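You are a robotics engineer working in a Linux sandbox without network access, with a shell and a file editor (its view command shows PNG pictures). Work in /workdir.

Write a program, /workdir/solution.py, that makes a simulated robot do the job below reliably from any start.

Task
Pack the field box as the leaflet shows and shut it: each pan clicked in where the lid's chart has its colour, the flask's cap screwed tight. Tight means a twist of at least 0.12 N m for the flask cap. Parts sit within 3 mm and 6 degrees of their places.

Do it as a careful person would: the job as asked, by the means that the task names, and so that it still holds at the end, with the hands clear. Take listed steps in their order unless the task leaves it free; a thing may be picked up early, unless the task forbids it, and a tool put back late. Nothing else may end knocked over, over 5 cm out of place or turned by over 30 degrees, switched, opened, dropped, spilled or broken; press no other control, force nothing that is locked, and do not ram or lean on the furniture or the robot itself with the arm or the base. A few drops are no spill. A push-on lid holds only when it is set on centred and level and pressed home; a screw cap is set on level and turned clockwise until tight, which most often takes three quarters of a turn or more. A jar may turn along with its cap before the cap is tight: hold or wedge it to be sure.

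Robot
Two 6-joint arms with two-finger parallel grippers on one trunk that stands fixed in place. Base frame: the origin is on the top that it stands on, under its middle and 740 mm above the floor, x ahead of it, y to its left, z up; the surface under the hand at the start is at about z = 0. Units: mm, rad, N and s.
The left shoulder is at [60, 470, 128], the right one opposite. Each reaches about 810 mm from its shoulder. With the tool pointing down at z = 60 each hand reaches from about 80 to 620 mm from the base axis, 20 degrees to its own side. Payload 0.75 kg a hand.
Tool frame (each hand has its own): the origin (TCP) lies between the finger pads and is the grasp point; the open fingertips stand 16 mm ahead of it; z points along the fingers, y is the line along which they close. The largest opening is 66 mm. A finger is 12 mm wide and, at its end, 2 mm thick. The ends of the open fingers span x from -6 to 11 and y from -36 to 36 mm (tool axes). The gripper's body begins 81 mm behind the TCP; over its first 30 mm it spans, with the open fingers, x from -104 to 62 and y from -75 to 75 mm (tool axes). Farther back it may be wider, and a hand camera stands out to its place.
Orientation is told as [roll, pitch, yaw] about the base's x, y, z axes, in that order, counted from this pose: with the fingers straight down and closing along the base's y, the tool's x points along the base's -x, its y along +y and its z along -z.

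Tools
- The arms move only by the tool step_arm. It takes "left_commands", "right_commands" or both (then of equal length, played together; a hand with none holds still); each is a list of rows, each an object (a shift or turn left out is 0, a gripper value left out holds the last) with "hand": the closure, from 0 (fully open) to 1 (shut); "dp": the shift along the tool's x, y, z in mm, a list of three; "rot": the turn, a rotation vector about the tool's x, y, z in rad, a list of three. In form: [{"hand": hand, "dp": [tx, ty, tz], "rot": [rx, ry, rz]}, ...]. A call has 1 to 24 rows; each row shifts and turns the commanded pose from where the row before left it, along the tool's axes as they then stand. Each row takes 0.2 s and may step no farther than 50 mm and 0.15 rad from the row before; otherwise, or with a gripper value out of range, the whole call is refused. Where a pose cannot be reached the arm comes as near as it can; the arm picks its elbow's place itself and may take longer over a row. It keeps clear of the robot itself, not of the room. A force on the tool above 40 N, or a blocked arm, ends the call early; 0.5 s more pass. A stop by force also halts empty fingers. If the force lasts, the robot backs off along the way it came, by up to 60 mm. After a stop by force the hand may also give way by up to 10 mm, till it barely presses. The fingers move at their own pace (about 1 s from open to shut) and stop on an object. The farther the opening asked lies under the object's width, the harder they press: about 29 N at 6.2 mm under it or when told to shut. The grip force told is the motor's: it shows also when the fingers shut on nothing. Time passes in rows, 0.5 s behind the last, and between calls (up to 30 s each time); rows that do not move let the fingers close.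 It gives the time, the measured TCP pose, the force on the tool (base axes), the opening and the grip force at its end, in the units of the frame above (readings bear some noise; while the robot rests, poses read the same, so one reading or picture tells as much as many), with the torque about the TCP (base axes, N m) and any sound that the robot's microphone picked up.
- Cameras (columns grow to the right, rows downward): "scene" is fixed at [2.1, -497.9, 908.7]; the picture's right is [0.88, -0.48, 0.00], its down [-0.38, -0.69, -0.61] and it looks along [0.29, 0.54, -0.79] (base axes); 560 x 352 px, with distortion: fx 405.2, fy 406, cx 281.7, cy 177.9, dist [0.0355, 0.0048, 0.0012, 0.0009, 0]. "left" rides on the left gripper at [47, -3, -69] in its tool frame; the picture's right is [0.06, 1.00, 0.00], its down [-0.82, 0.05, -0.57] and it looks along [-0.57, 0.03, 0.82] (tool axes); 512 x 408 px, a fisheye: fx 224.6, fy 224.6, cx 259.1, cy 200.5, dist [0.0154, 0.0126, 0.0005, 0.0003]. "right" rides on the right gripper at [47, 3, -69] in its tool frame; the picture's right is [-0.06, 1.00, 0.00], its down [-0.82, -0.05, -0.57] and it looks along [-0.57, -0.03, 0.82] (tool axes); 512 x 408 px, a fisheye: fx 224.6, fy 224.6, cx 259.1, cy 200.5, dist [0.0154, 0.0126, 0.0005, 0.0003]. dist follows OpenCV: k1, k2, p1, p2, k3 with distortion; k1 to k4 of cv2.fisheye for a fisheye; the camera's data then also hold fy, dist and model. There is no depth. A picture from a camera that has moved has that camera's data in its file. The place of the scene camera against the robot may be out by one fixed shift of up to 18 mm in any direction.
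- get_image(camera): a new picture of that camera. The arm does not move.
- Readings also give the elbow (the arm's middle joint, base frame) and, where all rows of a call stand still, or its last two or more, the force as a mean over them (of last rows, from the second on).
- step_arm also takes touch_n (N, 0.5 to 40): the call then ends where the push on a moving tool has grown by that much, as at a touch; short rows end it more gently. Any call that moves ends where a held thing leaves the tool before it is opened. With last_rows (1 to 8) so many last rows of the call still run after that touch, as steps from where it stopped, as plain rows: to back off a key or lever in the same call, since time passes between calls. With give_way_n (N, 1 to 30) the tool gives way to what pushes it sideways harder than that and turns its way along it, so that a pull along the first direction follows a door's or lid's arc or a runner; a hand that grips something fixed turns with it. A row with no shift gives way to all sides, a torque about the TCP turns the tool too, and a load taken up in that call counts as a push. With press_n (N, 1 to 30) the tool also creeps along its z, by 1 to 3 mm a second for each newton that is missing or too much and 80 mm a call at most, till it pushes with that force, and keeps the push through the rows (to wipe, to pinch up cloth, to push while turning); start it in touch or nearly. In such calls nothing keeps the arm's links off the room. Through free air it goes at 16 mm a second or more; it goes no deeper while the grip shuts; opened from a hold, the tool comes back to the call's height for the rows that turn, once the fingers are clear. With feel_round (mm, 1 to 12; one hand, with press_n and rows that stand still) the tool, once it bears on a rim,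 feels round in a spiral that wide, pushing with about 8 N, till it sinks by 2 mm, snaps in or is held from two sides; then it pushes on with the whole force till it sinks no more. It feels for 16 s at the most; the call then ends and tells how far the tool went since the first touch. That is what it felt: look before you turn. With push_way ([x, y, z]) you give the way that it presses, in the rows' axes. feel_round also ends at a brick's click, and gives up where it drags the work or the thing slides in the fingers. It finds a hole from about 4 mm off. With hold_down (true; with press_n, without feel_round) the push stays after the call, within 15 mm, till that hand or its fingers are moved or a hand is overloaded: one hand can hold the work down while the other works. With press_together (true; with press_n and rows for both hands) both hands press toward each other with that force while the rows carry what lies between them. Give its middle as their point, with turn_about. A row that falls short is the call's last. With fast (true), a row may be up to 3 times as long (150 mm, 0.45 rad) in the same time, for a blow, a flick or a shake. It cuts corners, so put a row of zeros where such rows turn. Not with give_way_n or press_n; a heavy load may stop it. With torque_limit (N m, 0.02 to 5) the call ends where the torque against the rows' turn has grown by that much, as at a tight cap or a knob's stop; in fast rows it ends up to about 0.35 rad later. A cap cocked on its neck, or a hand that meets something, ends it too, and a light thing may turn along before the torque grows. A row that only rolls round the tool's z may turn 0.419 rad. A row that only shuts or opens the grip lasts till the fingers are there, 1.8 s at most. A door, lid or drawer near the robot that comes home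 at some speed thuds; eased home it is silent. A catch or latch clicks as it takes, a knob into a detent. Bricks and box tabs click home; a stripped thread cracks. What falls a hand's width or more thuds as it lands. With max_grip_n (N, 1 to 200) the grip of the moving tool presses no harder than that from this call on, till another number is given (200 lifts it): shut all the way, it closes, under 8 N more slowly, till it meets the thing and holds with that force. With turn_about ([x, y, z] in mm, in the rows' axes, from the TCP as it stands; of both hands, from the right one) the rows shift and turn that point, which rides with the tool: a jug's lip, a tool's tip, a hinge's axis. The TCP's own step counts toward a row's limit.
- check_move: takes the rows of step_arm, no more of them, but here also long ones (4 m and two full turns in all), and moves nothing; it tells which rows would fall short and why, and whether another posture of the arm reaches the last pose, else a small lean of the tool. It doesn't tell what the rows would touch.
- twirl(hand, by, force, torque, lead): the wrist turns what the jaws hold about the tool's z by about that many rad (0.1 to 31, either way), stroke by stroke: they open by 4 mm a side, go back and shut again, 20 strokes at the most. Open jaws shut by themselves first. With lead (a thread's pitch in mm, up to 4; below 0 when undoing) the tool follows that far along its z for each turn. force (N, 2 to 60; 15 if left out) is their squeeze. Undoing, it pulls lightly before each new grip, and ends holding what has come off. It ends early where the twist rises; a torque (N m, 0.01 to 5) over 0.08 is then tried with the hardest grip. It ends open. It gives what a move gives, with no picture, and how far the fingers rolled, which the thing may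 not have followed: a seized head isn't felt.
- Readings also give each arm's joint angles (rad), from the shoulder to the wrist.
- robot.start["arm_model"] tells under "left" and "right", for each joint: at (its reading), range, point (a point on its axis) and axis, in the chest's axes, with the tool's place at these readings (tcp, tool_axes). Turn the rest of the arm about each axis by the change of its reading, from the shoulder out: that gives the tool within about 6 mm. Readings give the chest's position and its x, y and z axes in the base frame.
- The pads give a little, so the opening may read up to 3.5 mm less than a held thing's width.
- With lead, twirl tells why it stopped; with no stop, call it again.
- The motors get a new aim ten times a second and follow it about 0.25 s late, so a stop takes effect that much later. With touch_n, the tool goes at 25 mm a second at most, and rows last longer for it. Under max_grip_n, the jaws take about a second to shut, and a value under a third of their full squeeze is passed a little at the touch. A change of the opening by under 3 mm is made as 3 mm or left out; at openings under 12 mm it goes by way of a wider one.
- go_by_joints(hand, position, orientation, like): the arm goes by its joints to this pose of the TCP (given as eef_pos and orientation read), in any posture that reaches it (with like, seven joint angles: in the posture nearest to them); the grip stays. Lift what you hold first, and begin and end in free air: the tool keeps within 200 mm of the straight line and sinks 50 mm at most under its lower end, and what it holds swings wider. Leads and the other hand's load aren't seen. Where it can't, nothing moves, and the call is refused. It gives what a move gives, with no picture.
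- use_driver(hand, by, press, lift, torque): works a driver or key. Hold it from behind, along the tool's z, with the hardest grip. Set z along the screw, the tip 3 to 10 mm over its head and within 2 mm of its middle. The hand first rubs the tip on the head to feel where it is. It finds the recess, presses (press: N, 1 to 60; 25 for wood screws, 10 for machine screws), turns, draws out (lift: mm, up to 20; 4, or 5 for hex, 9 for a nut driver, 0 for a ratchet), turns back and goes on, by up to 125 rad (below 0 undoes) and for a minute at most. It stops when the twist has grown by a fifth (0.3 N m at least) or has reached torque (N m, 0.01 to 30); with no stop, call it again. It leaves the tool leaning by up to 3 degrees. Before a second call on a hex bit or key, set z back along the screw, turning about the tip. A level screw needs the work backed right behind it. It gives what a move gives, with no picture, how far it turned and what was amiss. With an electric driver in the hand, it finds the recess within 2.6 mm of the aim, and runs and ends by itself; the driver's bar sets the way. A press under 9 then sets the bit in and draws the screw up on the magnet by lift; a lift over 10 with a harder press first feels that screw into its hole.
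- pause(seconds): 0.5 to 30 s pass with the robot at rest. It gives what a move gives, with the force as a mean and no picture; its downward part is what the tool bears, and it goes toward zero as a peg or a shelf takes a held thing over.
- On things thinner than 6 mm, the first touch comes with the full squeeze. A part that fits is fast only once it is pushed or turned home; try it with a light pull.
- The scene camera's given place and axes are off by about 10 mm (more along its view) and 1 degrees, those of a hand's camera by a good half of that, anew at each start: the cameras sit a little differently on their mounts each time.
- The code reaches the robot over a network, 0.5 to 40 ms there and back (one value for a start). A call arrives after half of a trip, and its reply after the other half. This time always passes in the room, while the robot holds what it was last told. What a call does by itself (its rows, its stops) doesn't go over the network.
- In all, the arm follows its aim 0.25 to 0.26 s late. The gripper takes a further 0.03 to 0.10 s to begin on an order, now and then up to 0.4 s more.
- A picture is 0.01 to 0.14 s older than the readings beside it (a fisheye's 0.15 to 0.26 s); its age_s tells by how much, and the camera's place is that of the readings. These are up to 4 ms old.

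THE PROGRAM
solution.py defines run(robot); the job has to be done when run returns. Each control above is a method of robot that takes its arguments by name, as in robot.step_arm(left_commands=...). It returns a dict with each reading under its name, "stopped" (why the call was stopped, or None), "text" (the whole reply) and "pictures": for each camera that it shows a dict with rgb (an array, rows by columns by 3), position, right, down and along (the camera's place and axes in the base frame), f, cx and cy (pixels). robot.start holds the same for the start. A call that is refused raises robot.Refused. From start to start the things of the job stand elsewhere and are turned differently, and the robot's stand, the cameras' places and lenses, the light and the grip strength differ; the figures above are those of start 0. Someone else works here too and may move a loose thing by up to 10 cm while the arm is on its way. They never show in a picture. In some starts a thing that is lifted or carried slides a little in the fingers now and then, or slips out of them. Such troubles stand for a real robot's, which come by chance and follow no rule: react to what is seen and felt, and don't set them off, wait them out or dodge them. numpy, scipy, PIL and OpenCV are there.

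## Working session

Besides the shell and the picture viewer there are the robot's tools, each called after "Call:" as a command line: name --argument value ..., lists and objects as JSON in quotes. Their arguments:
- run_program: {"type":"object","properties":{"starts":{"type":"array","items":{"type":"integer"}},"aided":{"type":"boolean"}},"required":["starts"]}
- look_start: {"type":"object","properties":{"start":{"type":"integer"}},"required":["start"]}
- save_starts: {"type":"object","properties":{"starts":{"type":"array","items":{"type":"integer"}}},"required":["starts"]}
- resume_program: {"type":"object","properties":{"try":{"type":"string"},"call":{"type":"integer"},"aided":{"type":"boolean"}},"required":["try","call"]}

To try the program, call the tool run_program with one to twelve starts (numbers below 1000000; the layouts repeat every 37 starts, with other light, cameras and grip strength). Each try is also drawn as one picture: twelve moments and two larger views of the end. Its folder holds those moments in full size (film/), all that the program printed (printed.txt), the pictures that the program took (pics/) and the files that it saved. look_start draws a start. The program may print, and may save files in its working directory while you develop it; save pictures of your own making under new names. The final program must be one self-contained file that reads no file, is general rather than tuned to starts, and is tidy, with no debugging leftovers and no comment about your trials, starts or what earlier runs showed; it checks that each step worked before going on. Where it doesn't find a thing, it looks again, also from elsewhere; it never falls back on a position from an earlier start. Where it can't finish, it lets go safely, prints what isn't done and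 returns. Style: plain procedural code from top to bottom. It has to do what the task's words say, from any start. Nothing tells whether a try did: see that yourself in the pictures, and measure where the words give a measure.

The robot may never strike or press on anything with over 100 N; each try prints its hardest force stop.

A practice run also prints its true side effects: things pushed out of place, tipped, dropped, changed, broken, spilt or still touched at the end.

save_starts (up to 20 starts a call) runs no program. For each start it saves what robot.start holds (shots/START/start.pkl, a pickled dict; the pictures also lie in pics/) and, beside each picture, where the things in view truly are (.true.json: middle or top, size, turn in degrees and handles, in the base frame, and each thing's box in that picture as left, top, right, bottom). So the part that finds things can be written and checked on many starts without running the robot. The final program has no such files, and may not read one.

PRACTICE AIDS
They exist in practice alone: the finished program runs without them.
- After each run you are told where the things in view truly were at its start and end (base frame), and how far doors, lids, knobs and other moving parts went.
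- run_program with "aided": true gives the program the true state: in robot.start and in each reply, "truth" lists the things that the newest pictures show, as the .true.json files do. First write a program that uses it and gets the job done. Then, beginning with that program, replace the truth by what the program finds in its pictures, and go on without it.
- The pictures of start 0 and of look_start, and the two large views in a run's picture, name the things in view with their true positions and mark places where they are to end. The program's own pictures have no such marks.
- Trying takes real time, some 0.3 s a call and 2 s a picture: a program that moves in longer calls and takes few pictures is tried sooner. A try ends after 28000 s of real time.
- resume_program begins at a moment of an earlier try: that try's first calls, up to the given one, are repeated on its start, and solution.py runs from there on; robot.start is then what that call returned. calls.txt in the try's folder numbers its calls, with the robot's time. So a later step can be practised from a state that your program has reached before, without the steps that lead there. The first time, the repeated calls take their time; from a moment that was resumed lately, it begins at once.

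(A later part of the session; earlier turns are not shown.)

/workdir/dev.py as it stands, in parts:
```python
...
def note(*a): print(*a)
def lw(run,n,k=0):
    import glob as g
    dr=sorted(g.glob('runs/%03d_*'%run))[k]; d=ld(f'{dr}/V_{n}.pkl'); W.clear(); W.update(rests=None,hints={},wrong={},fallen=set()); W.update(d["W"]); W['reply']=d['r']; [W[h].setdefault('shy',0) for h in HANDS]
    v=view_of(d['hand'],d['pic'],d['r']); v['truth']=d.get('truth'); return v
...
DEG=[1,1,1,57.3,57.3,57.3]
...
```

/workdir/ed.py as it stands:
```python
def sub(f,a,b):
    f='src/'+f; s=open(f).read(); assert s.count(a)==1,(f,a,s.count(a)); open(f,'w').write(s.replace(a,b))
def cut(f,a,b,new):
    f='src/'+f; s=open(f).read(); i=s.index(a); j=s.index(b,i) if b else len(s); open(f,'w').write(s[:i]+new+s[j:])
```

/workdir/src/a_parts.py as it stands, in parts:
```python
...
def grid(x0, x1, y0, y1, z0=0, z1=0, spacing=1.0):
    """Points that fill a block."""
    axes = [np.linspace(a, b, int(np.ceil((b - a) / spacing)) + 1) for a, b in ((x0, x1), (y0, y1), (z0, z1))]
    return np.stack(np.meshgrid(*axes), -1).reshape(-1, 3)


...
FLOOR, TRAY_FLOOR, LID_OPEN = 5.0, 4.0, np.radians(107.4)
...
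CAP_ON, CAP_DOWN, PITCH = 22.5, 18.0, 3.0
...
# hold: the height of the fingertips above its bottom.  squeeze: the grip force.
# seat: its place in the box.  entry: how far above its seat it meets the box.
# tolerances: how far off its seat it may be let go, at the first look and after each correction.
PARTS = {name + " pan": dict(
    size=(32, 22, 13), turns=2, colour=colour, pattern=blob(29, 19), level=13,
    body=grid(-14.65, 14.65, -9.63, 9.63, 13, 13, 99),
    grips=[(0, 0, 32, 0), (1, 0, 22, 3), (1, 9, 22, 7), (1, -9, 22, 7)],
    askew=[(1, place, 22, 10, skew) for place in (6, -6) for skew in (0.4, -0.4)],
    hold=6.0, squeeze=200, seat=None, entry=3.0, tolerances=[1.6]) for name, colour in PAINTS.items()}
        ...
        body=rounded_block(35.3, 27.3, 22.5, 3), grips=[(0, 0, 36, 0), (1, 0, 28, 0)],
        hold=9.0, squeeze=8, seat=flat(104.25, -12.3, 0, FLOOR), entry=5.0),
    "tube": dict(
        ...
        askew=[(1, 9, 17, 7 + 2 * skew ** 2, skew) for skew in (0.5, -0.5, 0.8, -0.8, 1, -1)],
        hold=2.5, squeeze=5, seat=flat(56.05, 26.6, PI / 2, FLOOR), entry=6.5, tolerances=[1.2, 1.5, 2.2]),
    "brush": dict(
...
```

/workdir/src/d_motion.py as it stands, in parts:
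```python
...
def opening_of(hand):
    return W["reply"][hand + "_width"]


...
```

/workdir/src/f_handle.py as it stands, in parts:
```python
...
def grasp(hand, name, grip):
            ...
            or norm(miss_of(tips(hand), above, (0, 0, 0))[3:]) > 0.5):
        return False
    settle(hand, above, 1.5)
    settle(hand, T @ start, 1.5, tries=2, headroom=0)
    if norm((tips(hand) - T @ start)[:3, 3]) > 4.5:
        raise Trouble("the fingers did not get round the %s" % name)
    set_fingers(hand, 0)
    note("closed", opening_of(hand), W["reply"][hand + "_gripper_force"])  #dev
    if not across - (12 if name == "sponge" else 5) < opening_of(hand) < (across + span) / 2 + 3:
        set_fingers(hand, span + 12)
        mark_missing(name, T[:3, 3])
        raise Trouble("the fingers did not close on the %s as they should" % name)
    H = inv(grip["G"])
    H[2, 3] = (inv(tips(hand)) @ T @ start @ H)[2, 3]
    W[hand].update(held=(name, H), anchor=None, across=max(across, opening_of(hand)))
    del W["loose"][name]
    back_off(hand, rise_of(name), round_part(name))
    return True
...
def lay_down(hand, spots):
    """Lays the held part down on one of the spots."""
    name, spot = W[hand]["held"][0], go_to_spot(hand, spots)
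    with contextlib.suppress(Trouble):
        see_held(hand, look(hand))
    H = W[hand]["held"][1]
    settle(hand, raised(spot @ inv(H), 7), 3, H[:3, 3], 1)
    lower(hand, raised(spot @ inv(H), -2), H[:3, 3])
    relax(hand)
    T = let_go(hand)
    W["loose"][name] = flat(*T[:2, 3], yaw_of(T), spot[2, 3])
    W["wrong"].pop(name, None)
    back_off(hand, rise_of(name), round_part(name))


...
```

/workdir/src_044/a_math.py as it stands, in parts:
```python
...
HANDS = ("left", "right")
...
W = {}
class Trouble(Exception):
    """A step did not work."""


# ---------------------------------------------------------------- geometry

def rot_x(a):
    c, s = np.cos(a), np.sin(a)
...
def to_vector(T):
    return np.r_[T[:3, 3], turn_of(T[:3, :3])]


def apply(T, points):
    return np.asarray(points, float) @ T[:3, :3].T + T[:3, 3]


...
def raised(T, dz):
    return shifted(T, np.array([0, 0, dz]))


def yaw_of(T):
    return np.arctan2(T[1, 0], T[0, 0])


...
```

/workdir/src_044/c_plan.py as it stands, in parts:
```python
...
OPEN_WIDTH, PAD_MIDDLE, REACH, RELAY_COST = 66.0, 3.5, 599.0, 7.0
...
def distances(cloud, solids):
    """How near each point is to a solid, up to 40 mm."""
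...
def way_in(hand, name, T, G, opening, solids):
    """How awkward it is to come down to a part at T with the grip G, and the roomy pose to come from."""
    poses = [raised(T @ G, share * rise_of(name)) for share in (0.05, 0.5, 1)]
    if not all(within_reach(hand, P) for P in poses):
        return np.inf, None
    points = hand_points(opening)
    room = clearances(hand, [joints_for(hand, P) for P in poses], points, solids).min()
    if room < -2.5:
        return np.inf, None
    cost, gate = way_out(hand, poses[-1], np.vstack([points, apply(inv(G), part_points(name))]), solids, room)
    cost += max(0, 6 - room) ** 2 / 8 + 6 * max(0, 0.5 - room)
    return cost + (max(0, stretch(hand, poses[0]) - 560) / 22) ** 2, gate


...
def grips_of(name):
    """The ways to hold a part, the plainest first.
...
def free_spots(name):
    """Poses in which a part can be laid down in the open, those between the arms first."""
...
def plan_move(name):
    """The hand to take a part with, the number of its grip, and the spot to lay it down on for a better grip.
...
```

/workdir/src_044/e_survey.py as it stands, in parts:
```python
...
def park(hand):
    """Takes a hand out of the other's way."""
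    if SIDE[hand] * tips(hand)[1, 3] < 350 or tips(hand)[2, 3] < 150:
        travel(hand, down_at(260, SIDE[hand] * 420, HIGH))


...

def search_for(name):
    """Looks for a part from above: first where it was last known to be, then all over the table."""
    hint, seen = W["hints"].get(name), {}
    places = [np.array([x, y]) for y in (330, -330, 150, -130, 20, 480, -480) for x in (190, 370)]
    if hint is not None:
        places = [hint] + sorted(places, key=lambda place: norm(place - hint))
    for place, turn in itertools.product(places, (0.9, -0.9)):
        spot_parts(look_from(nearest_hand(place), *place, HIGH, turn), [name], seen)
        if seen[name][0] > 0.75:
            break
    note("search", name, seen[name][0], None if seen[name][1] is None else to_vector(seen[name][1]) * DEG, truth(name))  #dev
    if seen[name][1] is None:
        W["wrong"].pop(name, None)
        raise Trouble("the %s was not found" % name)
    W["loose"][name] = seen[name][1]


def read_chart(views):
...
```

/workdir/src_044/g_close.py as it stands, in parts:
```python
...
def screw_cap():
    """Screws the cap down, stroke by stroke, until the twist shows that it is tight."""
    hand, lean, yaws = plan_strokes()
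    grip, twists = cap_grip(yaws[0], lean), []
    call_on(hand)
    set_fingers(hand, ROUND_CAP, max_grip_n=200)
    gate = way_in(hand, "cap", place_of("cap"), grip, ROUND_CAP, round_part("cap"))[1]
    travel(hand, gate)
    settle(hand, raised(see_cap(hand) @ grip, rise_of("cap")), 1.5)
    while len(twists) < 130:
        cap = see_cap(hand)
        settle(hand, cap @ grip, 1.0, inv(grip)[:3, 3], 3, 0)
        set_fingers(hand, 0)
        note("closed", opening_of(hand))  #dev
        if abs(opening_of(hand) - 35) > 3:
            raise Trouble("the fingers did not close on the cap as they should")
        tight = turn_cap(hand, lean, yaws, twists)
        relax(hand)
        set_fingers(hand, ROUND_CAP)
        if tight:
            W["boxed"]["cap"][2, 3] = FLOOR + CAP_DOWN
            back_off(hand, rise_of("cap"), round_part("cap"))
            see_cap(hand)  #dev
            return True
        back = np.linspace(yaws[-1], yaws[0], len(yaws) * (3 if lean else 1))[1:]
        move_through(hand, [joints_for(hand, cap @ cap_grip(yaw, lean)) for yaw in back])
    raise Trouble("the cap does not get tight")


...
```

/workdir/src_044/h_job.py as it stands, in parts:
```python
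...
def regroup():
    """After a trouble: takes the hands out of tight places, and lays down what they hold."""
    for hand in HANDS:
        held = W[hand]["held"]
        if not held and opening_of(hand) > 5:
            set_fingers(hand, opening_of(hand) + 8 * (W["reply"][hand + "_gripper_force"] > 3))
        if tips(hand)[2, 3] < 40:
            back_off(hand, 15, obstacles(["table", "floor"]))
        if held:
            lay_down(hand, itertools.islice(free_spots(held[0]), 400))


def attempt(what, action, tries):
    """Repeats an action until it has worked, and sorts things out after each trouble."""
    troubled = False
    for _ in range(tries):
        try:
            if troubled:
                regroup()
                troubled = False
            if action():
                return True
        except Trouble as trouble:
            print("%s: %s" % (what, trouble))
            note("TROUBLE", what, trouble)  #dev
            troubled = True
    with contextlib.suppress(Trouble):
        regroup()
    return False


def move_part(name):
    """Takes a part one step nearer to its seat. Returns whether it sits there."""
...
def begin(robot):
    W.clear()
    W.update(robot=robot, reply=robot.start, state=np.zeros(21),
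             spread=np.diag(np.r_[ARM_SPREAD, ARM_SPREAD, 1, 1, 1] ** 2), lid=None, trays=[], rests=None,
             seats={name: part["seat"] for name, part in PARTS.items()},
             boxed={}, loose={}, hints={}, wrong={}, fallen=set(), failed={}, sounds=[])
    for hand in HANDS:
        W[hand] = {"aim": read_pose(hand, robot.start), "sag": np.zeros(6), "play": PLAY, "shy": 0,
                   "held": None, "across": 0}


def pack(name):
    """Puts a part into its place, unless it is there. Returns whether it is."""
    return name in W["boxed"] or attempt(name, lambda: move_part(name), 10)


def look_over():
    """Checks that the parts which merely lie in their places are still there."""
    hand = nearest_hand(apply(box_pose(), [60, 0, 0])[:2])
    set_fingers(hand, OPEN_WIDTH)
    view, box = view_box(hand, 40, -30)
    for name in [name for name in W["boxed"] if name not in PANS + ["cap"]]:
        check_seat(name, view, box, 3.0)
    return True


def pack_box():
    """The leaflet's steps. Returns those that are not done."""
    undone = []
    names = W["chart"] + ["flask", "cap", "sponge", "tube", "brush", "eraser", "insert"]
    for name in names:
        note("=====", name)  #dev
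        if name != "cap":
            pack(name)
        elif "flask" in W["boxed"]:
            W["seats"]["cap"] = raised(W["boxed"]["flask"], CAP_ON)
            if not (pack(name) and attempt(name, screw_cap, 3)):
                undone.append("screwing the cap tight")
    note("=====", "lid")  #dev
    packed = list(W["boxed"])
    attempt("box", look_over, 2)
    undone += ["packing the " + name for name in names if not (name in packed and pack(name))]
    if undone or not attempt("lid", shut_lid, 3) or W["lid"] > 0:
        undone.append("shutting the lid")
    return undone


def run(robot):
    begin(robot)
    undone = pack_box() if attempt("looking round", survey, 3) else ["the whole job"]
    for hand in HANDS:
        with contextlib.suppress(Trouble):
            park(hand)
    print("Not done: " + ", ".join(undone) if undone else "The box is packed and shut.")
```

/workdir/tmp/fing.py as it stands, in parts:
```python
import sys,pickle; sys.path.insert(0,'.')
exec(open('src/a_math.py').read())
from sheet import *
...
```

```bash
cd /workdir && cat src/b_vision.py
```

```text
# ------------------------------------------------------------------ seeing

FINGER_UP = np.array([0.199, 0.436, -1])
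FINGER_DOWN = np.array([-0.353, 0.095, -1])


def finger_corners(opening):
    """For each finger the ends of its tip and the edges that rise from them."""
    for side in (1, -1):
        mirror = np.array([1, side, 1])
        yield (side, mirror * [9.1, opening / 2 + 1.7, 0], mirror * FINGER_UP,
               mirror * [-0.8, opening / 2, 0], mirror * FINGER_DOWN)


def finger_marks(opening):
    marks = []
    for side, outer, up, inner, down in finger_corners(opening):
        lines = np.vstack([along(outer + 30 * up, outer + 2 * up, 10),
                           along(inner + [7.5, 0, 0], inner + [1.5, 0, 0], 6),
                           along(inner + 2 * down, inner + 35 * down, 10)])
        marks.append(lines * [1, 1, 1, side, side, side])
    return np.vstack(marks)


def view_of(hand, picture, reply):
    rgb = np.asarray(picture["rgb"], np.float32)
    return {"hand": hand, "lens": {k: picture[k] for k in ("f", "fy", "cx", "cy", "dist")},
            "rgb": rgb, "grey": np.log(rgb.mean(2) + 4), "pale": np.log(rgb.min(2) + 25),
            "opening": reply[hand + "_width"], "joints": read_joints(hand, reply)}


def look(hand):
    return view_of(hand, W["robot"].get_image(camera=hand)["pictures"][hand], W["reply"])


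def tips_in(view, state=None):
    hand = view["hand"]
    return forward(shoulder_of(hand, state), view["joints"] + offsets(hand, state))


def camera_in(view):
    return tips_in(view) @ W[view["hand"]]["mount"]


def find_mount(hand, views):
    """Finds where the camera sits on the hand from the outlines of the fingers."""
    picture = W["robot"].start["pictures"][hand]
    axes = Rotation.from_matrix(np.array([picture[k] for k in ("right", "down", "along")]).T).as_matrix()
    given = inv(read_pose(hand, W["robot"].start)) @ pose(axes, picture["position"])
    shifts = np.array(list(itertools.product(np.arange(-18, 18.1, 1.5), repeat=3)))
    score = 0
    for view in views:
        marks = finger_marks(view["opening"])
        normals = line_pixels(view["lens"], moved(inv(given), marks))[1]
        pixels = project(view["lens"], apply(inv(given), marks[:, :3] - shifts[:, None]))
        grey = cv2.GaussianBlur(view["grey"], (0, 0), 1.5)
        score += np.clip(sample(grey, pixels + 2 * normals) - sample(grey, pixels - 2 * normals), -0.2, 0.3).mean(1)

    def mount(x):
        return shifted(given @ pose(turned(x[3:])), x[:3])

    def marks_at(x, view):
        return moved(inv(mount(x)), finger_marks(view["opening"]))

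    x = np.r_[shifts[score.argmax()], 0, 0, 0]
    for reach in (2.5, 1.5, 1.0):
        seen = [trace(v["lens"], np.sqrt(v["rgb"].mean(2)), marks_at(x, v), reach) for v in views]
        x = solve(lambda y: np.concatenate([line_errors(v["lens"], marks_at(y, v), found)[contrast > 0.15]
                                            for v, (found, contrast) in zip(views, seen)]),
                  x, [5, 5, 6, 0.008, 0.008, 0.008], 0.4)[0]
    W[hand]["mount"] = mount(x)


def open_pixels(view):
    """A mask of the picture without the fingers and the dark border."""
    if "open" not in view:
        lens, camera = view["lens"], inv(W[view["hand"]]["mount"])
        mask = np.zeros(view["grey"].shape, np.uint8)
        cv2.circle(mask, (int(lens["cx"]), int(lens["cy"])), 246, 1, -1)
        rise = np.linspace(0, 1, 20)[:, None]
        for side, outer, up, inner, down in finger_corners(view["opening"]):
            rim = np.vstack([(outer + 75 * rise * up)[::-1], inner + 95 * rise * down])
            pixels = np.vstack([project(lens, apply(camera, rim)), [[lens["cx"] + side * 400, 500]]])
            cv2.fillPoly(mask, [np.round(pixels).astype(np.int32)], 0)
        view["open"] = cv2.erode(mask, np.ones((7, 7), np.uint8), borderValue=0).astype(np.float32)
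    return view["open"]


def hidden(eye, points, solids):
    """Which points lie behind one of the solids, seen from the eye."""
    behind = np.zeros(len(points), bool)
    for _, T, half in solids:
        start, ends = apply(inv(T), eye), apply(inv(T), points)
        a, b = (-half - start) / (ends - start + 1e-9), (half - start) / (ends - start + 1e-9)
        enters, leaves = np.minimum(a, b).max(1), np.maximum(a, b).min(1)
        behind |= (enters < leaves) & (enters < 1) & (leaves > 0)
    return behind


def in_sight(view, camera, points, solids=()):
    pixels = project(view["lens"], apply(inv(camera), points))
    return (sample(open_pixels(view), pixels) > 0.99) & ~hidden(camera[:3, 3], points, solids)


def balanced(view):
    """The picture without its colour cast."""
    if "balanced" not in view:
        pixels = cv2.blur(view["rgb"], (3, 3))[open_pixels(view) > 0] + 3
        pixels = pixels[pixels.max(1) < 252]
        pixels = pixels[pixels.min(1) >= np.percentile(pixels.min(1), 90)]
        view["balanced"] = (view["rgb"] + 3) / np.median(pixels / pixels.mean(1, keepdims=True), 0)
    return view["balanced"]


def white_of(view):
    return np.percentile(balanced(view)[::4, ::4].min(2), 97)


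def hue_axis(hue):
    return np.cos(np.radians(hue - np.array([0, 120, 240], np.float32))) / 1.5


def likeness(rgb, white, colour):
    """How well each pixel has a colour, from 0 to 1."""
    hue, saturations, values = colour
    top = rgb.max(-1) + 1e-3
    result = 1
    for measure, (low, high) in ((1 - rgb.min(-1) / top, saturations), (top / white, values)):
        result = result * np.clip(0.5 + np.minimum(measure - low if low else 1, high - measure) / 0.08, 0, 1)
    if hue is not None:
        off = np.arctan2(rgb @ hue_axis(hue + 90), rgb @ hue_axis(hue))
        result = result * np.clip(2 - abs(off) / 0.12, 0, 1)
    return result


def contrast_image(view, colour):
    """An image that is darker on things of this colour than round them."""
    rgb = balanced(view)
    weights = np.full(3, 1 / 3) if colour[0] is None else -hue_axis(colour[0])
    return rgb @ weights.astype(np.float32) / np.percentile(rgb[::4, ::4], 85)


# --------------------------------------------------------------- searching

MAP_STEP = 1.25


def map_of(view, centre, reach, level):
    """The picture laid onto a level plane round a point, as a map whose rows follow y."""
    x, y = (c + np.arange(-reach, reach, MAP_STEP) for c in centre[:2])
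    points = np.stack(np.broadcast_arrays(x[None], y[:, None], level), -1)
    camera = camera_in(view)
    pixels = project(view["lens"], apply(inv(camera), points)).astype(np.float32)
    rgb, seen = (cv2.remap(image, pixels, None, cv2.INTER_LINEAR) for image in (balanced(view), open_pixels(view)))
    seen = (seen > 0.99) & (norm(points[..., :2] - camera[:2, 3], axis=-1) < 1.5 * camera[2, 3])
    solids = [s for s in furniture() if s[0] in ("leaflet", "base")]
    if W["lid"] is not None:
        solids.append(solid("lid", lid_pose(W["lid"]), -136, 136, -151, 3, -3, LID_DEPTH + 3))
    coarse = points[::4, ::4]
    behind = hidden(camera[:3, 3], coarse.reshape(-1, 3), solids).reshape(coarse.shape[:2])
    seen &= ~behind.repeat(4, 0).repeat(4, 1)[:len(y), :len(x)]
    rgb = cv2.GaussianBlur(rgb, (0, 0), 0.7)
    white = cv2.blur(cv2.dilate(rgb.min(2) * seen, np.ones((45, 45))), (11, 11))
    return {"x": x, "y": y, "rgb": rgb, "white": np.maximum(white, 0.75 * white_of(view)), "seen": seen}


def ridges_in(plan):
    """Thin bright lines on a plain ground, from -1 to 1."""
    grey, rgb = np.log(plan["rgb"].mean(2) + 1), cv2.GaussianBlur(plan["rgb"], (0, 0), 2)
    ridges = cv2.GaussianBlur(grey, (0, 0), 0.9) - cv2.GaussianBlur(grey, (0, 0), 3)
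    return np.clip(ridges / 0.03, -1, 1) * (rgb.max(2) < 1.2 * rgb.min(2))


def search(plan, layers, yaws):
    """For each yaw the best score of a pattern on a map with its x, y and yaw, the best first.

    A layer of the pattern is an image, its value where nothing is seen, and the points that
    count for and against it.
    """
    half = int(max(norm(np.vstack(points)[:, :2], axis=1).max() for _, _, points in layers) / MAP_STEP) + 2
    images = [np.where(plan["seen"], image, unseen).astype(np.float32) for image, unseen, _ in layers]
    matches = []
    for yaw in yaws:
        scores = 0
        for image, (_, _, pattern) in zip(images, layers):
            kernel = np.zeros((2 * half + 1,) * 2, np.float32)
            for points, sign in zip(pattern, (1, -1)):
                cells = np.round(points @ rot_z(yaw).T / MAP_STEP).astype(int) + half
                np.add.at(kernel, (cells[:, 1], cells[:, 0]), sign / len(points))
            scores += cv2.filter2D(image, -1, kernel, borderType=cv2.BORDER_REPLICATE)
        _, score, _, (i, j) = cv2.minMaxLoc(scores)
        matches.append((score / len(layers), plan["x"][i], plan["y"][j], yaw))
    return sorted(matches, reverse=True)


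def search_tray(view):
    """The score and pose of the tray under the camera."""
    plan = map_of(view, camera_in(view)[:3, 3], 260, 12)
    rim = cv2.GaussianBlur(likeness(plan["rgb"], plan["white"], TRAY_RIM), (0, 0), 1.5)
    pattern = [lines(outline(-x, x, -y, y, 0, 8, 15)) for x, y in (TRAY_HALF, TRAY_HALF - 8)]
    score, *place = search(plan, [(rim, 0, pattern)], np.radians(np.arange(-90, 90, 2)))[0]
    return score, flat(*place)


def badge_share(view, T, points, colour):
    """How many of the points of a part at T have a colour. Hidden ones count a little."""
    camera, points = camera_in(view), apply(T, points)
    rgb = sample(balanced(view), project(view["lens"], apply(inv(camera), points)))
    return np.where(in_sight(view, camera, points), likeness(rgb, white_of(view), colour), 0.25).mean()


def find_part(view, plan, name, guesses=()):
    """How well a part is seen on a map of a picture, or at a guessed x, y and yaw, from 0 to 1, and its pose."""
    part, best, tried = PARTS[name], (0, None), []
    period = 2 * PI / part["turns"]
    for x, y in W["wrong"].get(name, [])[1:]:
        plan = dict(plan, seen=plan["seen"] & (np.hypot(plan["x"] - x, plan["y"][:, None] - y) > 20))
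    layers = [(ridges_in(plan), 0, pattern) if colour is None
              else (likeness(plan["rgb"], plan["white"], colour), 0.3, pattern)
              for colour, pattern in [(part["colour"], part["pattern"])] + part.get("trim", [])]
    if (abs(layers[0][0]) * plan["seen"]).sum() < 20:
        return best
    for score, x, y, yaw in search(plan, layers, np.arange(0, period, min(0.2, 6 / part["size"][0]))):
        if score > 0.5 and all(np.hypot(x - a, y - b) > 10 or abs(wrap(yaw - c, period)) > 0.45 for _, a, b, c in tried):
            tried.append((score, x, y, yaw))
    for score, x, y, yaw in tried[:5] + [(0.2, *guess) for guess in guesses]:
        for shift in [(0, 0, 0)] + part.get("repeats", []):
            T, share = fit_lying(view, name, flat(x, y, yaw, support([x, y, 0])) @ flat(*shift))
            if "badge" in part:
                share *= min(1, 0.45 + badge_share(view, T, *part["badge"]))
            best = max(best, (0.7 * share + 0.3 * min(score, 1), T), key=first)
        if best[0] > 0.9:
            break
    return best


# ----------------------------------------------------------------- fitting

BLUR = 1.0


def tube_features(eye, on_dark):
    """Marks on the tube's rings and flanks, as far as they show to an eye in its own frame."""
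    def arc(marks, least):
        middle = marks[:, :3].mean(0)
        return marks[unit(marks[:, :3] - middle) @ unit((eye - middle) * [0, 1, 1]) > least]

    def flanks(a, b, spacing):
        marks = silhouette(np.vstack([a, b])[:, :3], eye, spacing)
        return marks[(abs(marks[:, 3]) > 0.9) & (abs(marks[:, :1] - [a[0, 0], b[0, 0]]).min(1) > 1)]

    tail, body_end, band_end, shoulder, cap_foot, cap_top = TUBE
    return np.vstack([arc(body_end, 0.5), arc(band_end, 0.5) * BACKWARD,
                      arc(cap_foot, 0.6) if eye[0] > cap_foot[0, 0] else arc(shoulder, 0.8),
                      flanks(tail, body_end, 3) * BACKWARD if on_dark else flanks(body_end, band_end, 1.5)]
                     + [flanks(cap_foot, cap_top, 2.2)] * int(eye[0] > -10))


def part_features(view, name, eye, on_dark, scale=1):
    """Groups of (marks, image, is a ridge) that a part shows to an eye in its own frame."""
    part = PARTS[name]
    if name == "tube":
        return [(tube_features(eye, on_dark), view["grey"], False)]
    groups = [(part[kind], view["grey"], kind == "ridges") for kind in ("edges", "ridges") if kind in part]
    if "body" in part:
        groups.append((silhouette(part["body"] * scale, eye), contrast_image(view, part["colour"]), False))
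    return groups


def count_of(groups):
    return sum(len(marks) for marks, _, _ in groups)


def fit(lens, groups, seen_from, y, reaches):
    """Fits a pose with six standard normal parameters to the lines in a picture.

    Returns the parameters, their information, and how many marks were met.
    """
    def errors(y):
        T = seen_from(y)
        return np.concatenate([line_errors(lens, moved(T, marks), found)[contrast > 0.02]
                               for (marks, _, _), (found, contrast) in zip(groups, traced)])

    for reach in reaches:
        traced = [trace(lens, image, moved(seen_from(y), marks), reach, ridge) for marks, image, ridge in groups]
        y, info = solve(errors, y, np.ones(6), reach / 2.5)
    middle = apply(seen_from(y), np.vstack([g[0] for g in groups])[:, :3].mean(0))
    return y, info, (abs(errors(y)) < max(BLUR, 0.75 * lens["f"] / norm(middle))).sum()


def best_shift(lens, groups, seen_from, reach):
    """The level shift of the marks, up to `reach`, with which they meet a picture's lines best."""
    shifts = grid(-reach, reach, -reach, reach, spacing=1.2)
    score = 0
    for marks, image, ridge in groups:
        marks = moved(seen_from, marks)
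        across = line_pixels(lens, marks)[1] * lens["f"] / norm(marks[:, :3], axis=1, keepdims=True)
        pixels = project(lens, marks[:, :3] + (shifts @ seen_from[:3, :3].T)[:, None])
        image = cv2.GaussianBlur(image, (0, 0), 1.0)
        before, after = (sample(image, pixels + s * across) for s in ((-2.5, 2.5) if ridge else (-1, 1)))
        response = sample(image, pixels) - np.maximum(before, after) if ridge else after - before
        score += np.clip(response / 0.1, 0, 1).sum(1)
    return shifts[(score * (1 - 0.1 * (norm(shifts, axis=1) / reach) ** 2)).argmax()]


def in_view(view, T, groups, solids):
    """The groups, in a frame at T, without the marks that are hidden."""
    groups = [(marks[in_sight(view, camera_in(view), apply(T, marks[:, :3]), solids)], image, ridge)
              for marks, image, ridge in groups]
    return [g for g in groups if len(g[0])]


def fit_part(view, name, T, spread, reaches=(5, 3, 1.5), held=False, least=0.4, doubt=0.0):
    """Fits a part near the pose T. Returns its pose and the share of its marks that were met.

    `spread` is how far it may be off, in its own axes or, if it is held, in the hand's.
    If fewer than the share `least` of its marks are in sight, each that lacks counts as `doubt`.
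    """
    camera, share, scale = camera_in(view), 0, 1
    middle = pose((inv(T) @ tips_in(view))[:3, :3] if held else None, (0, 0, PARTS[name]["size"][2] / 2))
    if held and name == "sponge":
        scale = np.where(abs(middle[:3, 1]) > 0.7, (view["opening"] + 0.3) / np.array(PARTS[name]["size"]), 1)
    start, y, on_dark = T @ middle, np.zeros(6), held or support(T[:3, 3]) != TRAY_FLOOR

    def placed(y):
        return start @ from_vector(y * spread) @ inv(middle)

    for reaches in (reaches, reaches[1:]):
        groups = part_features(view, name, apply(inv(placed(y)), camera[:3, 3]), on_dark, scale)
        total = count_of(groups)
        groups = in_view(view, placed(y), groups, lid_solids() + covers(name))
        if not groups:
            return T, 0
        y, _, met = fit(view["lens"], groups, lambda y: inv(camera) @ placed(y), y, reaches)
        lacking = max(0, least * total - count_of(groups))
        share = (met + doubt * lacking) / (count_of(groups) + lacking)
    return placed(y), share


def fit_lying(view, name, T):
    """Fits a part that lies near the pose T. One that has fallen may lie on top of something, or aslant."""
    if name == "brush" and (W["rests"] is None or norm((T - W["rests"])[:2, 3]) < 40):
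        T = raised(T, REST_HEIGHT)
    depth = 0.5 if name == "brush" or camera_in(view)[2, 3] > 200 else 2
    found, share = fit_part(view, name, T, [5, 5, depth, 0.01, 0.01, 0.3], least=1, doubt=0.5)
    if name in W["fallen"] and share < 0.8:
        other, more = fit_part(view, name, T, [6, 6, 10, 0.2, 0.2, 0.3], least=1, doubt=0.5)
        if more > share + 0.1 and other[2, 3] > T[2, 3] - 3:
            return other, more
    return levelled(found), share


def covers(name):
    """The packed parts that may hide a part, but for pans from each other."""
    return [s for other in W["boxed"] if other != name and not (other in PANS and name in PANS)
            for s in part_solids(other, place_of(other), 0.5 if other in PANS else 2.5)]


def box_features(view):
    """The ribs, walls, chart and packed parts that should be in plain sight, in the box's frame."""
    box, held = box_pose(), W[view["hand"]]["held"]
    eye = apply(inv(box), camera_in(view)[:3, 3])
    solids = lid_solids() + (part_solids(held[0], tips_in(view) @ held[1], 1.5) if held else [])
    facing = ((eye - WALL_FEET[:, :3]) * np.cross(WALL_FEET[:, 3:], [0, 0, 1])).sum(1) > 0.3 * eye[2]
    ribs, walls = (marks[norm(marks[:, :2] - eye[:2], axis=1) < 2 * eye[2]] for marks in (RIBS, WALL_FEET[facing]))
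    groups = in_view(view, box, [(ribs, view["grey"], True), (walls, view["grey"], False)],
                     sum((part_solids(name, place_of(name), 2.5) for name in W["boxed"]), solids))
    others = in_view(view, box, [(moved(inv(box) @ lid_pose(W["lid"]), PATCHES), view["pale"], False)], solids)
    for name, T in W["boxed"].items():
        if "body" in PARTS[name] and norm(T[:2, 3] - eye[:2]) < 2 * eye[2]:
            marks = silhouette(apply(T, PARTS[name]["body"]), eye, 2 if name in PANS else 6)
            others += in_view(view, box, [(marks, contrast_image(view, PARTS[name]["colour"]), False)], solids + covers(name))
    every = 1 + count_of(others) // 120
    return groups + [(marks[::every], image, ridge) for marks, image, ridge in others]


def fit_box(view, place=None):
    """Fits the box in a picture, where it was last seen or at a new x, y and yaw.

    Returns the share of its marks that were met, the pose of the fingertips in its frame, and
    W["state"] and W["spread"] as this fit would refine them.
    """
    state, spread, mount = W["state"], W["spread"].copy(), W[view["hand"]]["mount"]
    spread[18:, 18:] += np.diag([0.4, 0.4, 0.002] if place is None else [20, 20, 0.1]) ** 2
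    if place is not None:
        state = np.r_[state[:18], place]
    known, W["state"] = W["state"], state
    groups = box_features(view)
    W["state"] = known
    total = count_of(groups)
    if total < 20:
        return 0, None, state, spread
    expected = inv(box_pose(state)) @ tips_in(view)
    slopes = np.stack([to_vector(inv(expected) @ inv(box_pose(state + d)) @ tips_in(view, state + d)) / 1e-5
                       for d in np.eye(len(state)) * 1e-5], 1)
    root = np.linalg.cholesky(slopes @ spread @ slopes.T + np.diag([1, 1, 0.7, 0.004, 0.004, 0.005]) ** 2)
    start = shifted(expected, -best_shift(view["lens"], groups, inv(expected @ mount), 12))
    y, info, met = fit(view["lens"], groups, lambda y: inv(expected @ from_vector(root @ y) @ mount),
                       inv(root) @ to_vector(inv(expected) @ start), (4, 3, 2, 1.4))
    note("  box", int(met), total, y, place)  #dev
    gain = spread @ slopes.T @ inv(root).T
    return (met / max(total, 30 if place is None else 70), expected @ from_vector(root @ y), state + gain @ y,
            spread - gain @ (np.eye(6) - inv(np.eye(6) + info / 2)) @ gain.T)


def box_guesses(view, centre, yaws):
    """Places at which a picture may show the box: by the pattern of its ribs, then by its packed parts."""
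    lid, W["lid"] = W["lid"], None
    floor, tops = map_of(view, centre, 290, 7), map_of(view, centre, 290, 18)
    W["lid"] = lid
    yield search(floor, [(ridges_in(floor), 0, [lines(RIBS)])], yaws)[0][1:]
    for name in W["boxed"]:
        quality, T = find_part(view, tops, name)
        if quality > 0.7 and name != "cap":
            box = same_way_round(name, T, place_of(name)) @ inv(W["boxed"][name])
            yield np.r_[box[:2, 3], yaw_of(box)]


def find_box(view, centre=None, yaws=None):
    """Finds the box in a picture, and refines the arm's offsets and the box's place with it.

    Returns the box's pose as this arm sees it, or None.
    """
    best = (0,)
    if centre is None:
        best, centre, yaws = fit_box(view), W["state"][18:20], W["state"][20] + np.radians(np.arange(-40, 41, 2))
    if best[0] < 0.8:
        for place in box_guesses(view, centre, yaws):
            other = fit_box(view, place)
            best = other if other[0] > max(0.65, best[0] + 0.07) else best
            if best[0] >= 0.8:
                break
    if best[0] < 0.55:
        return None
    W["state"], W["spread"] = best[2:]
    return tips_in(view) @ inv(best[1])
```

```bash
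cd /workdir && cp -r src src_045 && cat > tmp/e.py <<'E'
from ed import *
sub('c_plan.py','''    cost += max(0, 6 - room) ** 2 / 8 + 6 * max(0, 0.5 - room)
''','''    swept = apply(T @ G, grid(PAD_MIDDLE, PAD_MIDDLE, -opening / 2, opening / 2, 2, 2, 2))
    pinch = max(0, 1 - distances(swept, [s for s in solids if s[0] in ("tray", "box")]).min())
    cost += max(0, 6 - room) ** 2 / 8 + 6 * max(0, 0.5 - room) + 15 * pinch
''')
sub('c_plan.py','''    """How awkward it is to come down to a part at T with the grip G, and the roomy pose to come from."""
''','''    """How awkward it is to come down to a part at T with the grip G, and the roomy pose to come from.

    A wall between the fingers, which they might pinch with the part, counts heavily.
    """
''')
sub('f_handle.py','''    if not across - (12 if name == "sponge" else 5) < opening_of(hand) < (across + span) / 2 + 3:
''','''    under, over = PARTS[name].get("gauge", (5, 1.5))
    if not across - under < opening_of(hand) < (across + span) / 2 + over:
''')
sub('a_parts.py','hold=9.0, squeeze=8,','hold=9.0, squeeze=8, gauge=(12, 1.5),')
sub('a_parts.py','hold=2.5, squeeze=5,','hold=2.5, squeeze=5, gauge=(5, 3),')
sub('a_parts.py','''# seat: its place in the box.''','''# gauge: how far under and over its width the opening may read when it is held.
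# seat: its place in the box.''')
sub('a_math.py','''    """A step did not work."""
''','''    """A step did not work."""


class Defeat(Exception):
    """A step did not work in any of its tries."""
''')
sub('e_survey.py','''    W["loose"][name] = seen[name][1]
''','''    W["loose"][name] = seen[name][1]
    return True
''')
sub('e_survey.py','''            with contextlib.suppress(Trouble):
                search_for(name)
''','''            with contextlib.suppress(Trouble):
                search_for(name)
''')
sub('g_close.py','''            W["boxed"]["cap"][2, 3] = FLOOR + CAP_DOWN
''','''            W["boxed"]["cap"][2, 3], W["tight"] = FLOOR + CAP_DOWN, True
''')
sub('h_job.py','''            if action():
                return True
''','''            if action():
                return
''')
sub('h_job.py','''    with contextlib.suppress(Trouble):
        regroup()
    return False
''','''    raise Defeat
''')
sub('h_job.py','''        search_for(name)
    hand, index''','''        attempt(name, lambda: search_for(name), 3)
    hand, index''')
sub('h_job.py','lid=None, trays=[], rests=None,','lid=None, tight=False, trays=[], rests=None,')
cut('h_job.py','def pack(name)','def look_over','''def pack(name):
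    """Puts a part into its place, unless it is there."""
    if name not in W["boxed"]:
        attempt(name, lambda: move_part(name), 10)


''')
cut('h_job.py','def pack_box',None,'''def pack_box():
    """The leaflet's steps, in their order."""
    attempt("looking round", survey, 3)
    names = W["chart"] + ["flask", "cap", "sponge", "tube", "brush", "eraser", "insert"]
    for name in names:
        note("=====", name)  #dev
        if name == "cap":
            W["seats"]["cap"] = raised(W["boxed"]["flask"], CAP_ON)
        pack(name)
        if name == "cap":
            attempt(name, screw_cap, 3)
    note("=====", "lid")  #dev
    attempt("box", look_over, 3)
    for name in names:
        pack(name)
    attempt("lid", shut_lid, 3)


def run(robot):
    begin(robot)
    try:
        pack_box()
    except Defeat:
        with contextlib.suppress(Defeat):
            attempt("letting go", regroup, 3)
    for hand in HANDS:
        with contextlib.suppress(Trouble):
            park(hand)
    undone = ["packing the " + name for name in PARTS if name not in W["boxed"]]
    undone += ["screwing the cap tight"] * (not W["tight"]) + ["shutting the lid"] * (W["lid"] != 0)
    print("Not done: " + ", ".join(undone) if undone else "The box is packed and shut.")
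''')
sub('h_job.py','''            lay_down(hand, itertools.islice(free_spots(held[0]), 400))
''','''            lay_down(hand, itertools.islice(free_spots(held[0]), 400))
    return True
''')
E
python3 tmp/e.py && sh mk.sh && cat > tmp/t.py <<'E'
exec(open('dev.py').read())
v=lw(45,13,1)
W['failed']={}
print([ (T[:2,3],np.degrees(yaw_of(T))) for T in W['trays']])
name='lemon pan'
print(W['loose'].keys(), to_vector(W['loose'][name])*DEG)
t0=time.time()
h,i,spot=plan_move(name); print(h,i,spot,grips_of(name)[i]['across'],time.time()-t0)
v=lw(45,14,1); print(to_vector(W['loose'][name])*DEG)
h,i,spot=plan_move(name); print(h,i,spot,grips_of(name)[i]['across'],time.time()-t0)
E
python3 tmp/t.py; sh lg.sh 45 0 200 "" 2 | head -40
```

```text
[(array([354.57, 355.12]), np.float64(0.0)), (array([ 334.44, -192.94]), np.float64(-8.0))]
dict_keys(['lemon pan', 'tangerine pan', 'vermilion pan', 'opera pan', 'mauve pan', 'azure pan', 'lagoon pan', 'leaf green pan', 'black pan', 'flask', 'cap', 'sponge', 'tube', 'brush', 'eraser', 'insert']) [233.07 282.78   4.02   0.     0.    85.48]
plan lemon pan 4.83190282184869 4.83190282184869 ('left', 7) [-0.   -3.29  6.17 -2.03 -2.03 -0.36] None
left 7 None 32 2.4992780685424805
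[233.07 282.78   4.02   0.     0.    85.48]
plan lemon pan 4.83190282184869 4.83190282184869 ('left', 7) [-0.   -3.29  6.17 -2.03 -2.03 -0.36] None
left 7 None 32 5.0021374225616455
 89.2 search earth brown pan 0.98 [438.8 437.69 3.89 0. 0. 2.11] ([434.0, 444.0, 11.0], -87.0, 0, [4.0, 17.0], ([-228.34, -317.78, 11. ]))
 89.2 ===== lemon pan
 89.2 plan lemon pan 4.65 4.65 ('left', 12) [3.5 0. 6. 0. 3.14 0. ] None
 95.7 seen lemon pan 1.00 (([2.39, 0.11, 0.18]), (0.0)) ([231.0, 287.0, 11.0], 176.0, 0, [4.0, 17.0], ([ 4.78, -210.47, 11. ]))
 103.4 closed 24.30 33.10
 108.5 TROUBLE lemon pan the left arm did not get where it should: None
 117.5 TROUBLE lemon pan the lemon pan slipped out of the fingers
 157.3 TROUBLE lemon pan the left arm did not get where it should: None
```

```bash
cd /workdir && python3 -c "import ast;ast.parse(open('solution.py').read())"
```

```text
(no output)
```

Call:
run_program --starts '[18,14,5,12]' --aided true

```text
start 18: the program ran to its end; ended at 1195 s after 785 calls; force stops 0; side effects: none; picture: runs/046_start18/film.png
truly, at the start (base frame, mm): field box middle [283.0, 83.0, 16.0], turned -167.0 degrees; white gouache tube middle [434.0, 277.0, 12.0], turned -87.0 degrees; water flask middle [422.0, -125.0, 18.0], turned -97.0 degrees; pocket sponge middle [404.0, -274.0, 15.0], turned -92.0 degrees; pink eraser middle [434.0, 332.0, 12.0], turned 0.0 degrees; pocket brush middle [244.0, -178.0, 18.0], turned -97.0 degrees; mixing insert middle [319.0, -188.0, 10.0], turned -97.0 degrees; lemon pan middle [231.0, 287.0, 11.0], turned 176.0 degrees; tangerine pan middle [350.0, 332.0, 11.0], turned -86.0 degrees; vermilion pan middle [196.0, 416.0, 7.0], turned -4.0 degrees; opera pan middle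 [434.0, 388.0, 11.0], turned -96.0 degrees; mauve pan middle [350.0, 444.0, 11.0], turned -84.0 degrees; azure pan middle [350.0, 276.0, 11.0], turned -89.0 degrees; lagoon pan middle [266.0, 444.0, 11.0], turned -94.0 degrees; leaf green pan middle [350.0, 388.0, 11.0], turned -82.0 degrees; earth brown pan middle [434.0, 444.0, 11.0], turned -87.0 degrees
truly, at the end (base frame, mm): field box middle [281.0, 90.0, 16.0], turned -166.0 degrees; white gouache tube middle [233.0, 52.0, 13.0], turned -165.0 degrees; water flask middle [191.0, 24.0, 19.0], turned 13.0 degrees; pocket sponge middle [177.0, 76.0, 16.0], turned 14.0 degrees; pink eraser middle [185.0, 122.0, 13.0], turned 15.0 degrees; pocket brush middle [311.0, 152.0, 15.0], turned -166.0 degrees; mixing insert middle [329.0, 88.0, 24.0], turned -166.0 degrees; lemon pan middle [388.0, 77.0, 12.0], turned 15.0 degrees; mauve pan middle [283.0, 50.0, 12.0], turned -166.0 degrees; azure pan middle [375.0, 125.0, 12.0], turned -166.0 degrees; lagoon pan middle [349.0, 118.0, 12.0], turned -166.0 degrees; leaf green pan middle [323.0, 112.0, 12.0], turned -165.0 degrees; earth brown pan middle [297.0, 105.0, 12.0], turned -166.0 degrees; lamp black pan middle [271.0, 98.0, 12.0], turned 14.0 degrees; flask cap middle [191.0, 24.0, 29.0], turned -51.0 degrees; paint pan tray middle [350.0, 360.0, 7.0], turned -90.0 degrees
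The box is packed and shut.

start 14: the program ran to its end; ended at 951 s after 714 calls; force stops 0; side effects: none; picture: runs/046_start14/film.png
truly, at the start (base frame, mm): field box middle [316.0, 74.0, 16.0], turned -81.0 degrees; white gouache tube middle [434.0, 277.0, 12.0], turned -87.0 degrees; water flask middle [429.0, -137.0, 18.0], turned -91.0 degrees; pocket sponge middle [427.0, -287.0, 15.0], turned -86.0 degrees; pink eraser middle [434.0, 332.0, 12.0], turned 0.0 degrees; pocket brush middle [258.0, -211.0, 18.0], turned -91.0 degrees; mixing insert middle [333.0, -212.0, 10.0], turned -91.0 degrees; lemon pan middle [181.0, 407.0, 7.0], turned 53.0 degrees; tangerine pan middle [350.0, 332.0, 11.0], turned -86.0 degrees; vermilion pan middle [171.0, 334.0, 7.0], turned -53.0 degrees; opera pan middle [434.0, 388.0, 11.0], turned -96.0 degrees; mauve pan middle [350.0, 444.0, 11.0], turned -84.0 degrees; azure pan middle [350.0, 276.0, 11.0], turned -89.0 degrees; lagoon pan middle [266.0, 444.0, 11.0], turned -94.0 degrees; leaf green pan middle [350.0, 388.0, 11.0], turned -82.0 degrees; earth brown pan middle [434.0, 444.0, 11.0], turned -87.0 degrees
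truly, at the end (base frame, mm): field box middle [319.0, 70.0, 16.0], turned -81.0 degrees; white gouache tube middle [354.0, 17.0, 13.0], turned -82.0 degrees; water flask middle [376.0, -27.0, 19.0], turned -83.0 degrees; pocket sponge middle [322.0, -34.0, 16.0], turned -82.0 degrees; pink eraser middle [278.0, -23.0, 13.0], turned -81.0 degrees; pocket brush middle [261.0, 106.0, 15.0], turned -81.0 degrees; mixing insert middle [328.0, 118.0, 24.0], turned -82.0 degrees; lemon pan middle [344.0, 175.0, 12.0], turned -81.0 degrees; tangerine pan middle [348.0, 148.0, 12.0], turned -81.0 degrees; vermilion pan middle [352.0, 121.0, 12.0], turned -81.0 degrees; opera pan middle [356.0, 94.0, 12.0], turned -81.0 degrees; mauve pan middle [360.0, 68.0, 12.0], turned -82.0 degrees; azure pan middle [294.0, 167.0, 12.0], turned -81.0 degrees; lagoon pan middle [298.0, 140.0, 12.0], turned -82.0 degrees; leaf green pan middle [302.0, 114.0, 12.0], turned -82.0 degrees; earth brown pan middle [306.0, 87.0, 12.0], turned -81.0 degrees
The box is packed and shut.

start 5: the program ran to its end; ended at 1269 s after 848 calls; force stops 0; side effects: none; picture: runs/046_start5/film.png
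truly, at the start (base frame, mm): field box middle [230.0, 40.0, 16.0], turned -12.0 degrees; white gouache tube middle [384.0, 227.0, 12.0], turned -87.0 degrees; water flask middle [349.0, -197.0, 18.0], turned -101.0 degrees; pocket sponge middle [319.0, -344.0, 15.0], turned -96.0 degrees; pink eraser middle [384.0, 282.0, 12.0], turned 0.0 degrees; pocket brush middle [167.0, -237.0, 18.0], turned -101.0 degrees; mixing insert middle [241.0, -252.0, 10.0], turned -101.0 degrees; lemon pan middle [195.0, 295.0, 11.0], turned 127.0 degrees; tangerine pan middle [300.0, 282.0, 11.0], turned -86.0 degrees; vermilion pan middle [112.0, 316.0, 7.0], turned -9.0 degrees; opera pan middle [384.0, 338.0, 11.0], turned -96.0 degrees; mauve pan middle [300.0, 394.0, 11.0], turned -84.0 degrees; azure pan middle [300.0, 226.0, 11.0], turned -89.0 degrees; lagoon pan middle [216.0, 394.0, 11.0], turned -94.0 degrees; leaf green pan middle [300.0, 338.0, 11.0], turned -82.0 degrees; earth brown pan middle [384.0, 394.0, 11.0], turned -87.0 degrees
truly, at the end (base frame, mm): field box middle [234.0, 37.0, 16.0], turned -10.0 degrees; white gouache tube middle [293.0, 54.0, 13.0], turned -9.0 degrees; water flask middle [343.0, 61.0, 19.0], turned -101.0 degrees; pocket sponge middle [335.0, 7.0, 16.0], turned -9.0 degrees; pink eraser middle [308.0, -30.0, 13.0], turned -10.0 degrees; pocket brush middle [183.0, -7.0, 15.0], turned -10.0 degrees; mixing insert middle [191.0, 59.0, 24.0], turned -10.0 degrees; lemon pan middle [142.0, 93.0, 12.0], turned -10.0 degrees; tangerine pan middle [169.0, 88.0, 12.0], turned 170.0 degrees; vermilion pan middle [195.0, 84.0, 12.0], turned -10.0 degrees; opera pan middle [222.0, 79.0, 12.0], turned 170.0 degrees; mauve pan middle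 [248.0, 75.0, 12.0], turned 171.0 degrees; azure pan middle [134.0, 43.0, 12.0], turned 170.0 degrees; lagoon pan middle [160.0, 39.0, 12.0], turned 170.0 degrees; leaf green pan middle [187.0, 34.0, 12.0], turned 171.0 degrees; earth brown pan middle [214.0, 30.0, 12.0], turned 170.0 degrees
black pan: there is no free way for the left arm
black pan: there is no free way for the left arm
black pan: there is no free way for the left arm
flask: the flask does not go into its place
The box is packed and shut.

start 12: the program ran to its end; ended at 968 s after 717 calls; force stops 0; side effects: none; picture: runs/046_start12/film.png
truly, at the start (base frame, mm): field box middle [253.0, 28.0, 16.0], turned -94.0 degrees; white gouache tube middle [384.0, 227.0, 12.0], turned -87.0 degrees; water flask middle [341.0, -188.0, 18.0], turned -93.0 degrees; pocket sponge middle [333.0, -338.0, 15.0], turned -88.0 degrees; pink eraser middle [384.0, 282.0, 12.0], turned 0.0 degrees; pocket brush middle [167.0, -255.0, 18.0], turned -93.0 degrees; mixing insert middle [242.0, -259.0, 10.0], turned -93.0 degrees; lemon pan middle [193.0, 234.0, 11.0], turned 39.0 degrees; tangerine pan middle [300.0, 282.0, 11.0], turned -86.0 degrees; vermilion pan middle [225.0, 335.0, 11.0], turned -55.0 degrees; opera pan middle [384.0, 338.0, 11.0], turned -96.0 degrees; mauve pan middle [300.0, 394.0, 11.0], turned -84.0 degrees; azure pan middle [300.0, 226.0, 11.0], turned -89.0 degrees; lagoon pan middle [216.0, 394.0, 11.0], turned -94.0 degrees; leaf green pan middle [300.0, 338.0, 11.0], turned -82.0 degrees; earth brown pan middle [384.0, 394.0, 11.0], turned -87.0 degrees
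truly, at the end (base frame, mm): field box middle [253.0, 28.0, 16.0], turned -94.0 degrees; white gouache tube middle [277.0, -30.0, 13.0], turned -95.0 degrees; water flask middle [288.0, -78.0, 19.0], turned 174.0 degrees; pocket sponge middle [234.0, -75.0, 16.0], turned -93.0 degrees; pink eraser middle [193.0, -52.0, 13.0], turned -94.0 degrees; pocket brush middle [204.0, 77.0, 16.0], turned -94.0 degrees; mixing insert middle [272.0, 74.0, 24.0], turned -94.0 degrees; lemon pan middle [301.0, 125.0, 12.0], turned -93.0 degrees; tangerine pan middle [299.0, 98.0, 12.0], turned -94.0 degrees; vermilion pan middle [297.0, 71.0, 12.0], turned -94.0 degrees; opera pan middle [295.0, 44.0, 12.0], turned -94.0 degrees; mauve pan middle [293.0, 17.0, 12.0], turned -94.0 degrees; azure pan middle [251.0, 129.0, 12.0], turned -94.0 degrees; lagoon pan middle [249.0, 102.0, 12.0], turned -94.0 degrees; leaf green pan middle [247.0, 75.0, 12.0], turned -94.0 degrees; earth brown pan middle [245.0, 48.0, 12.0], turned -94.0 degrees
lagoon pan: the lagoon pan did not click in
The box is packed and shut.
```

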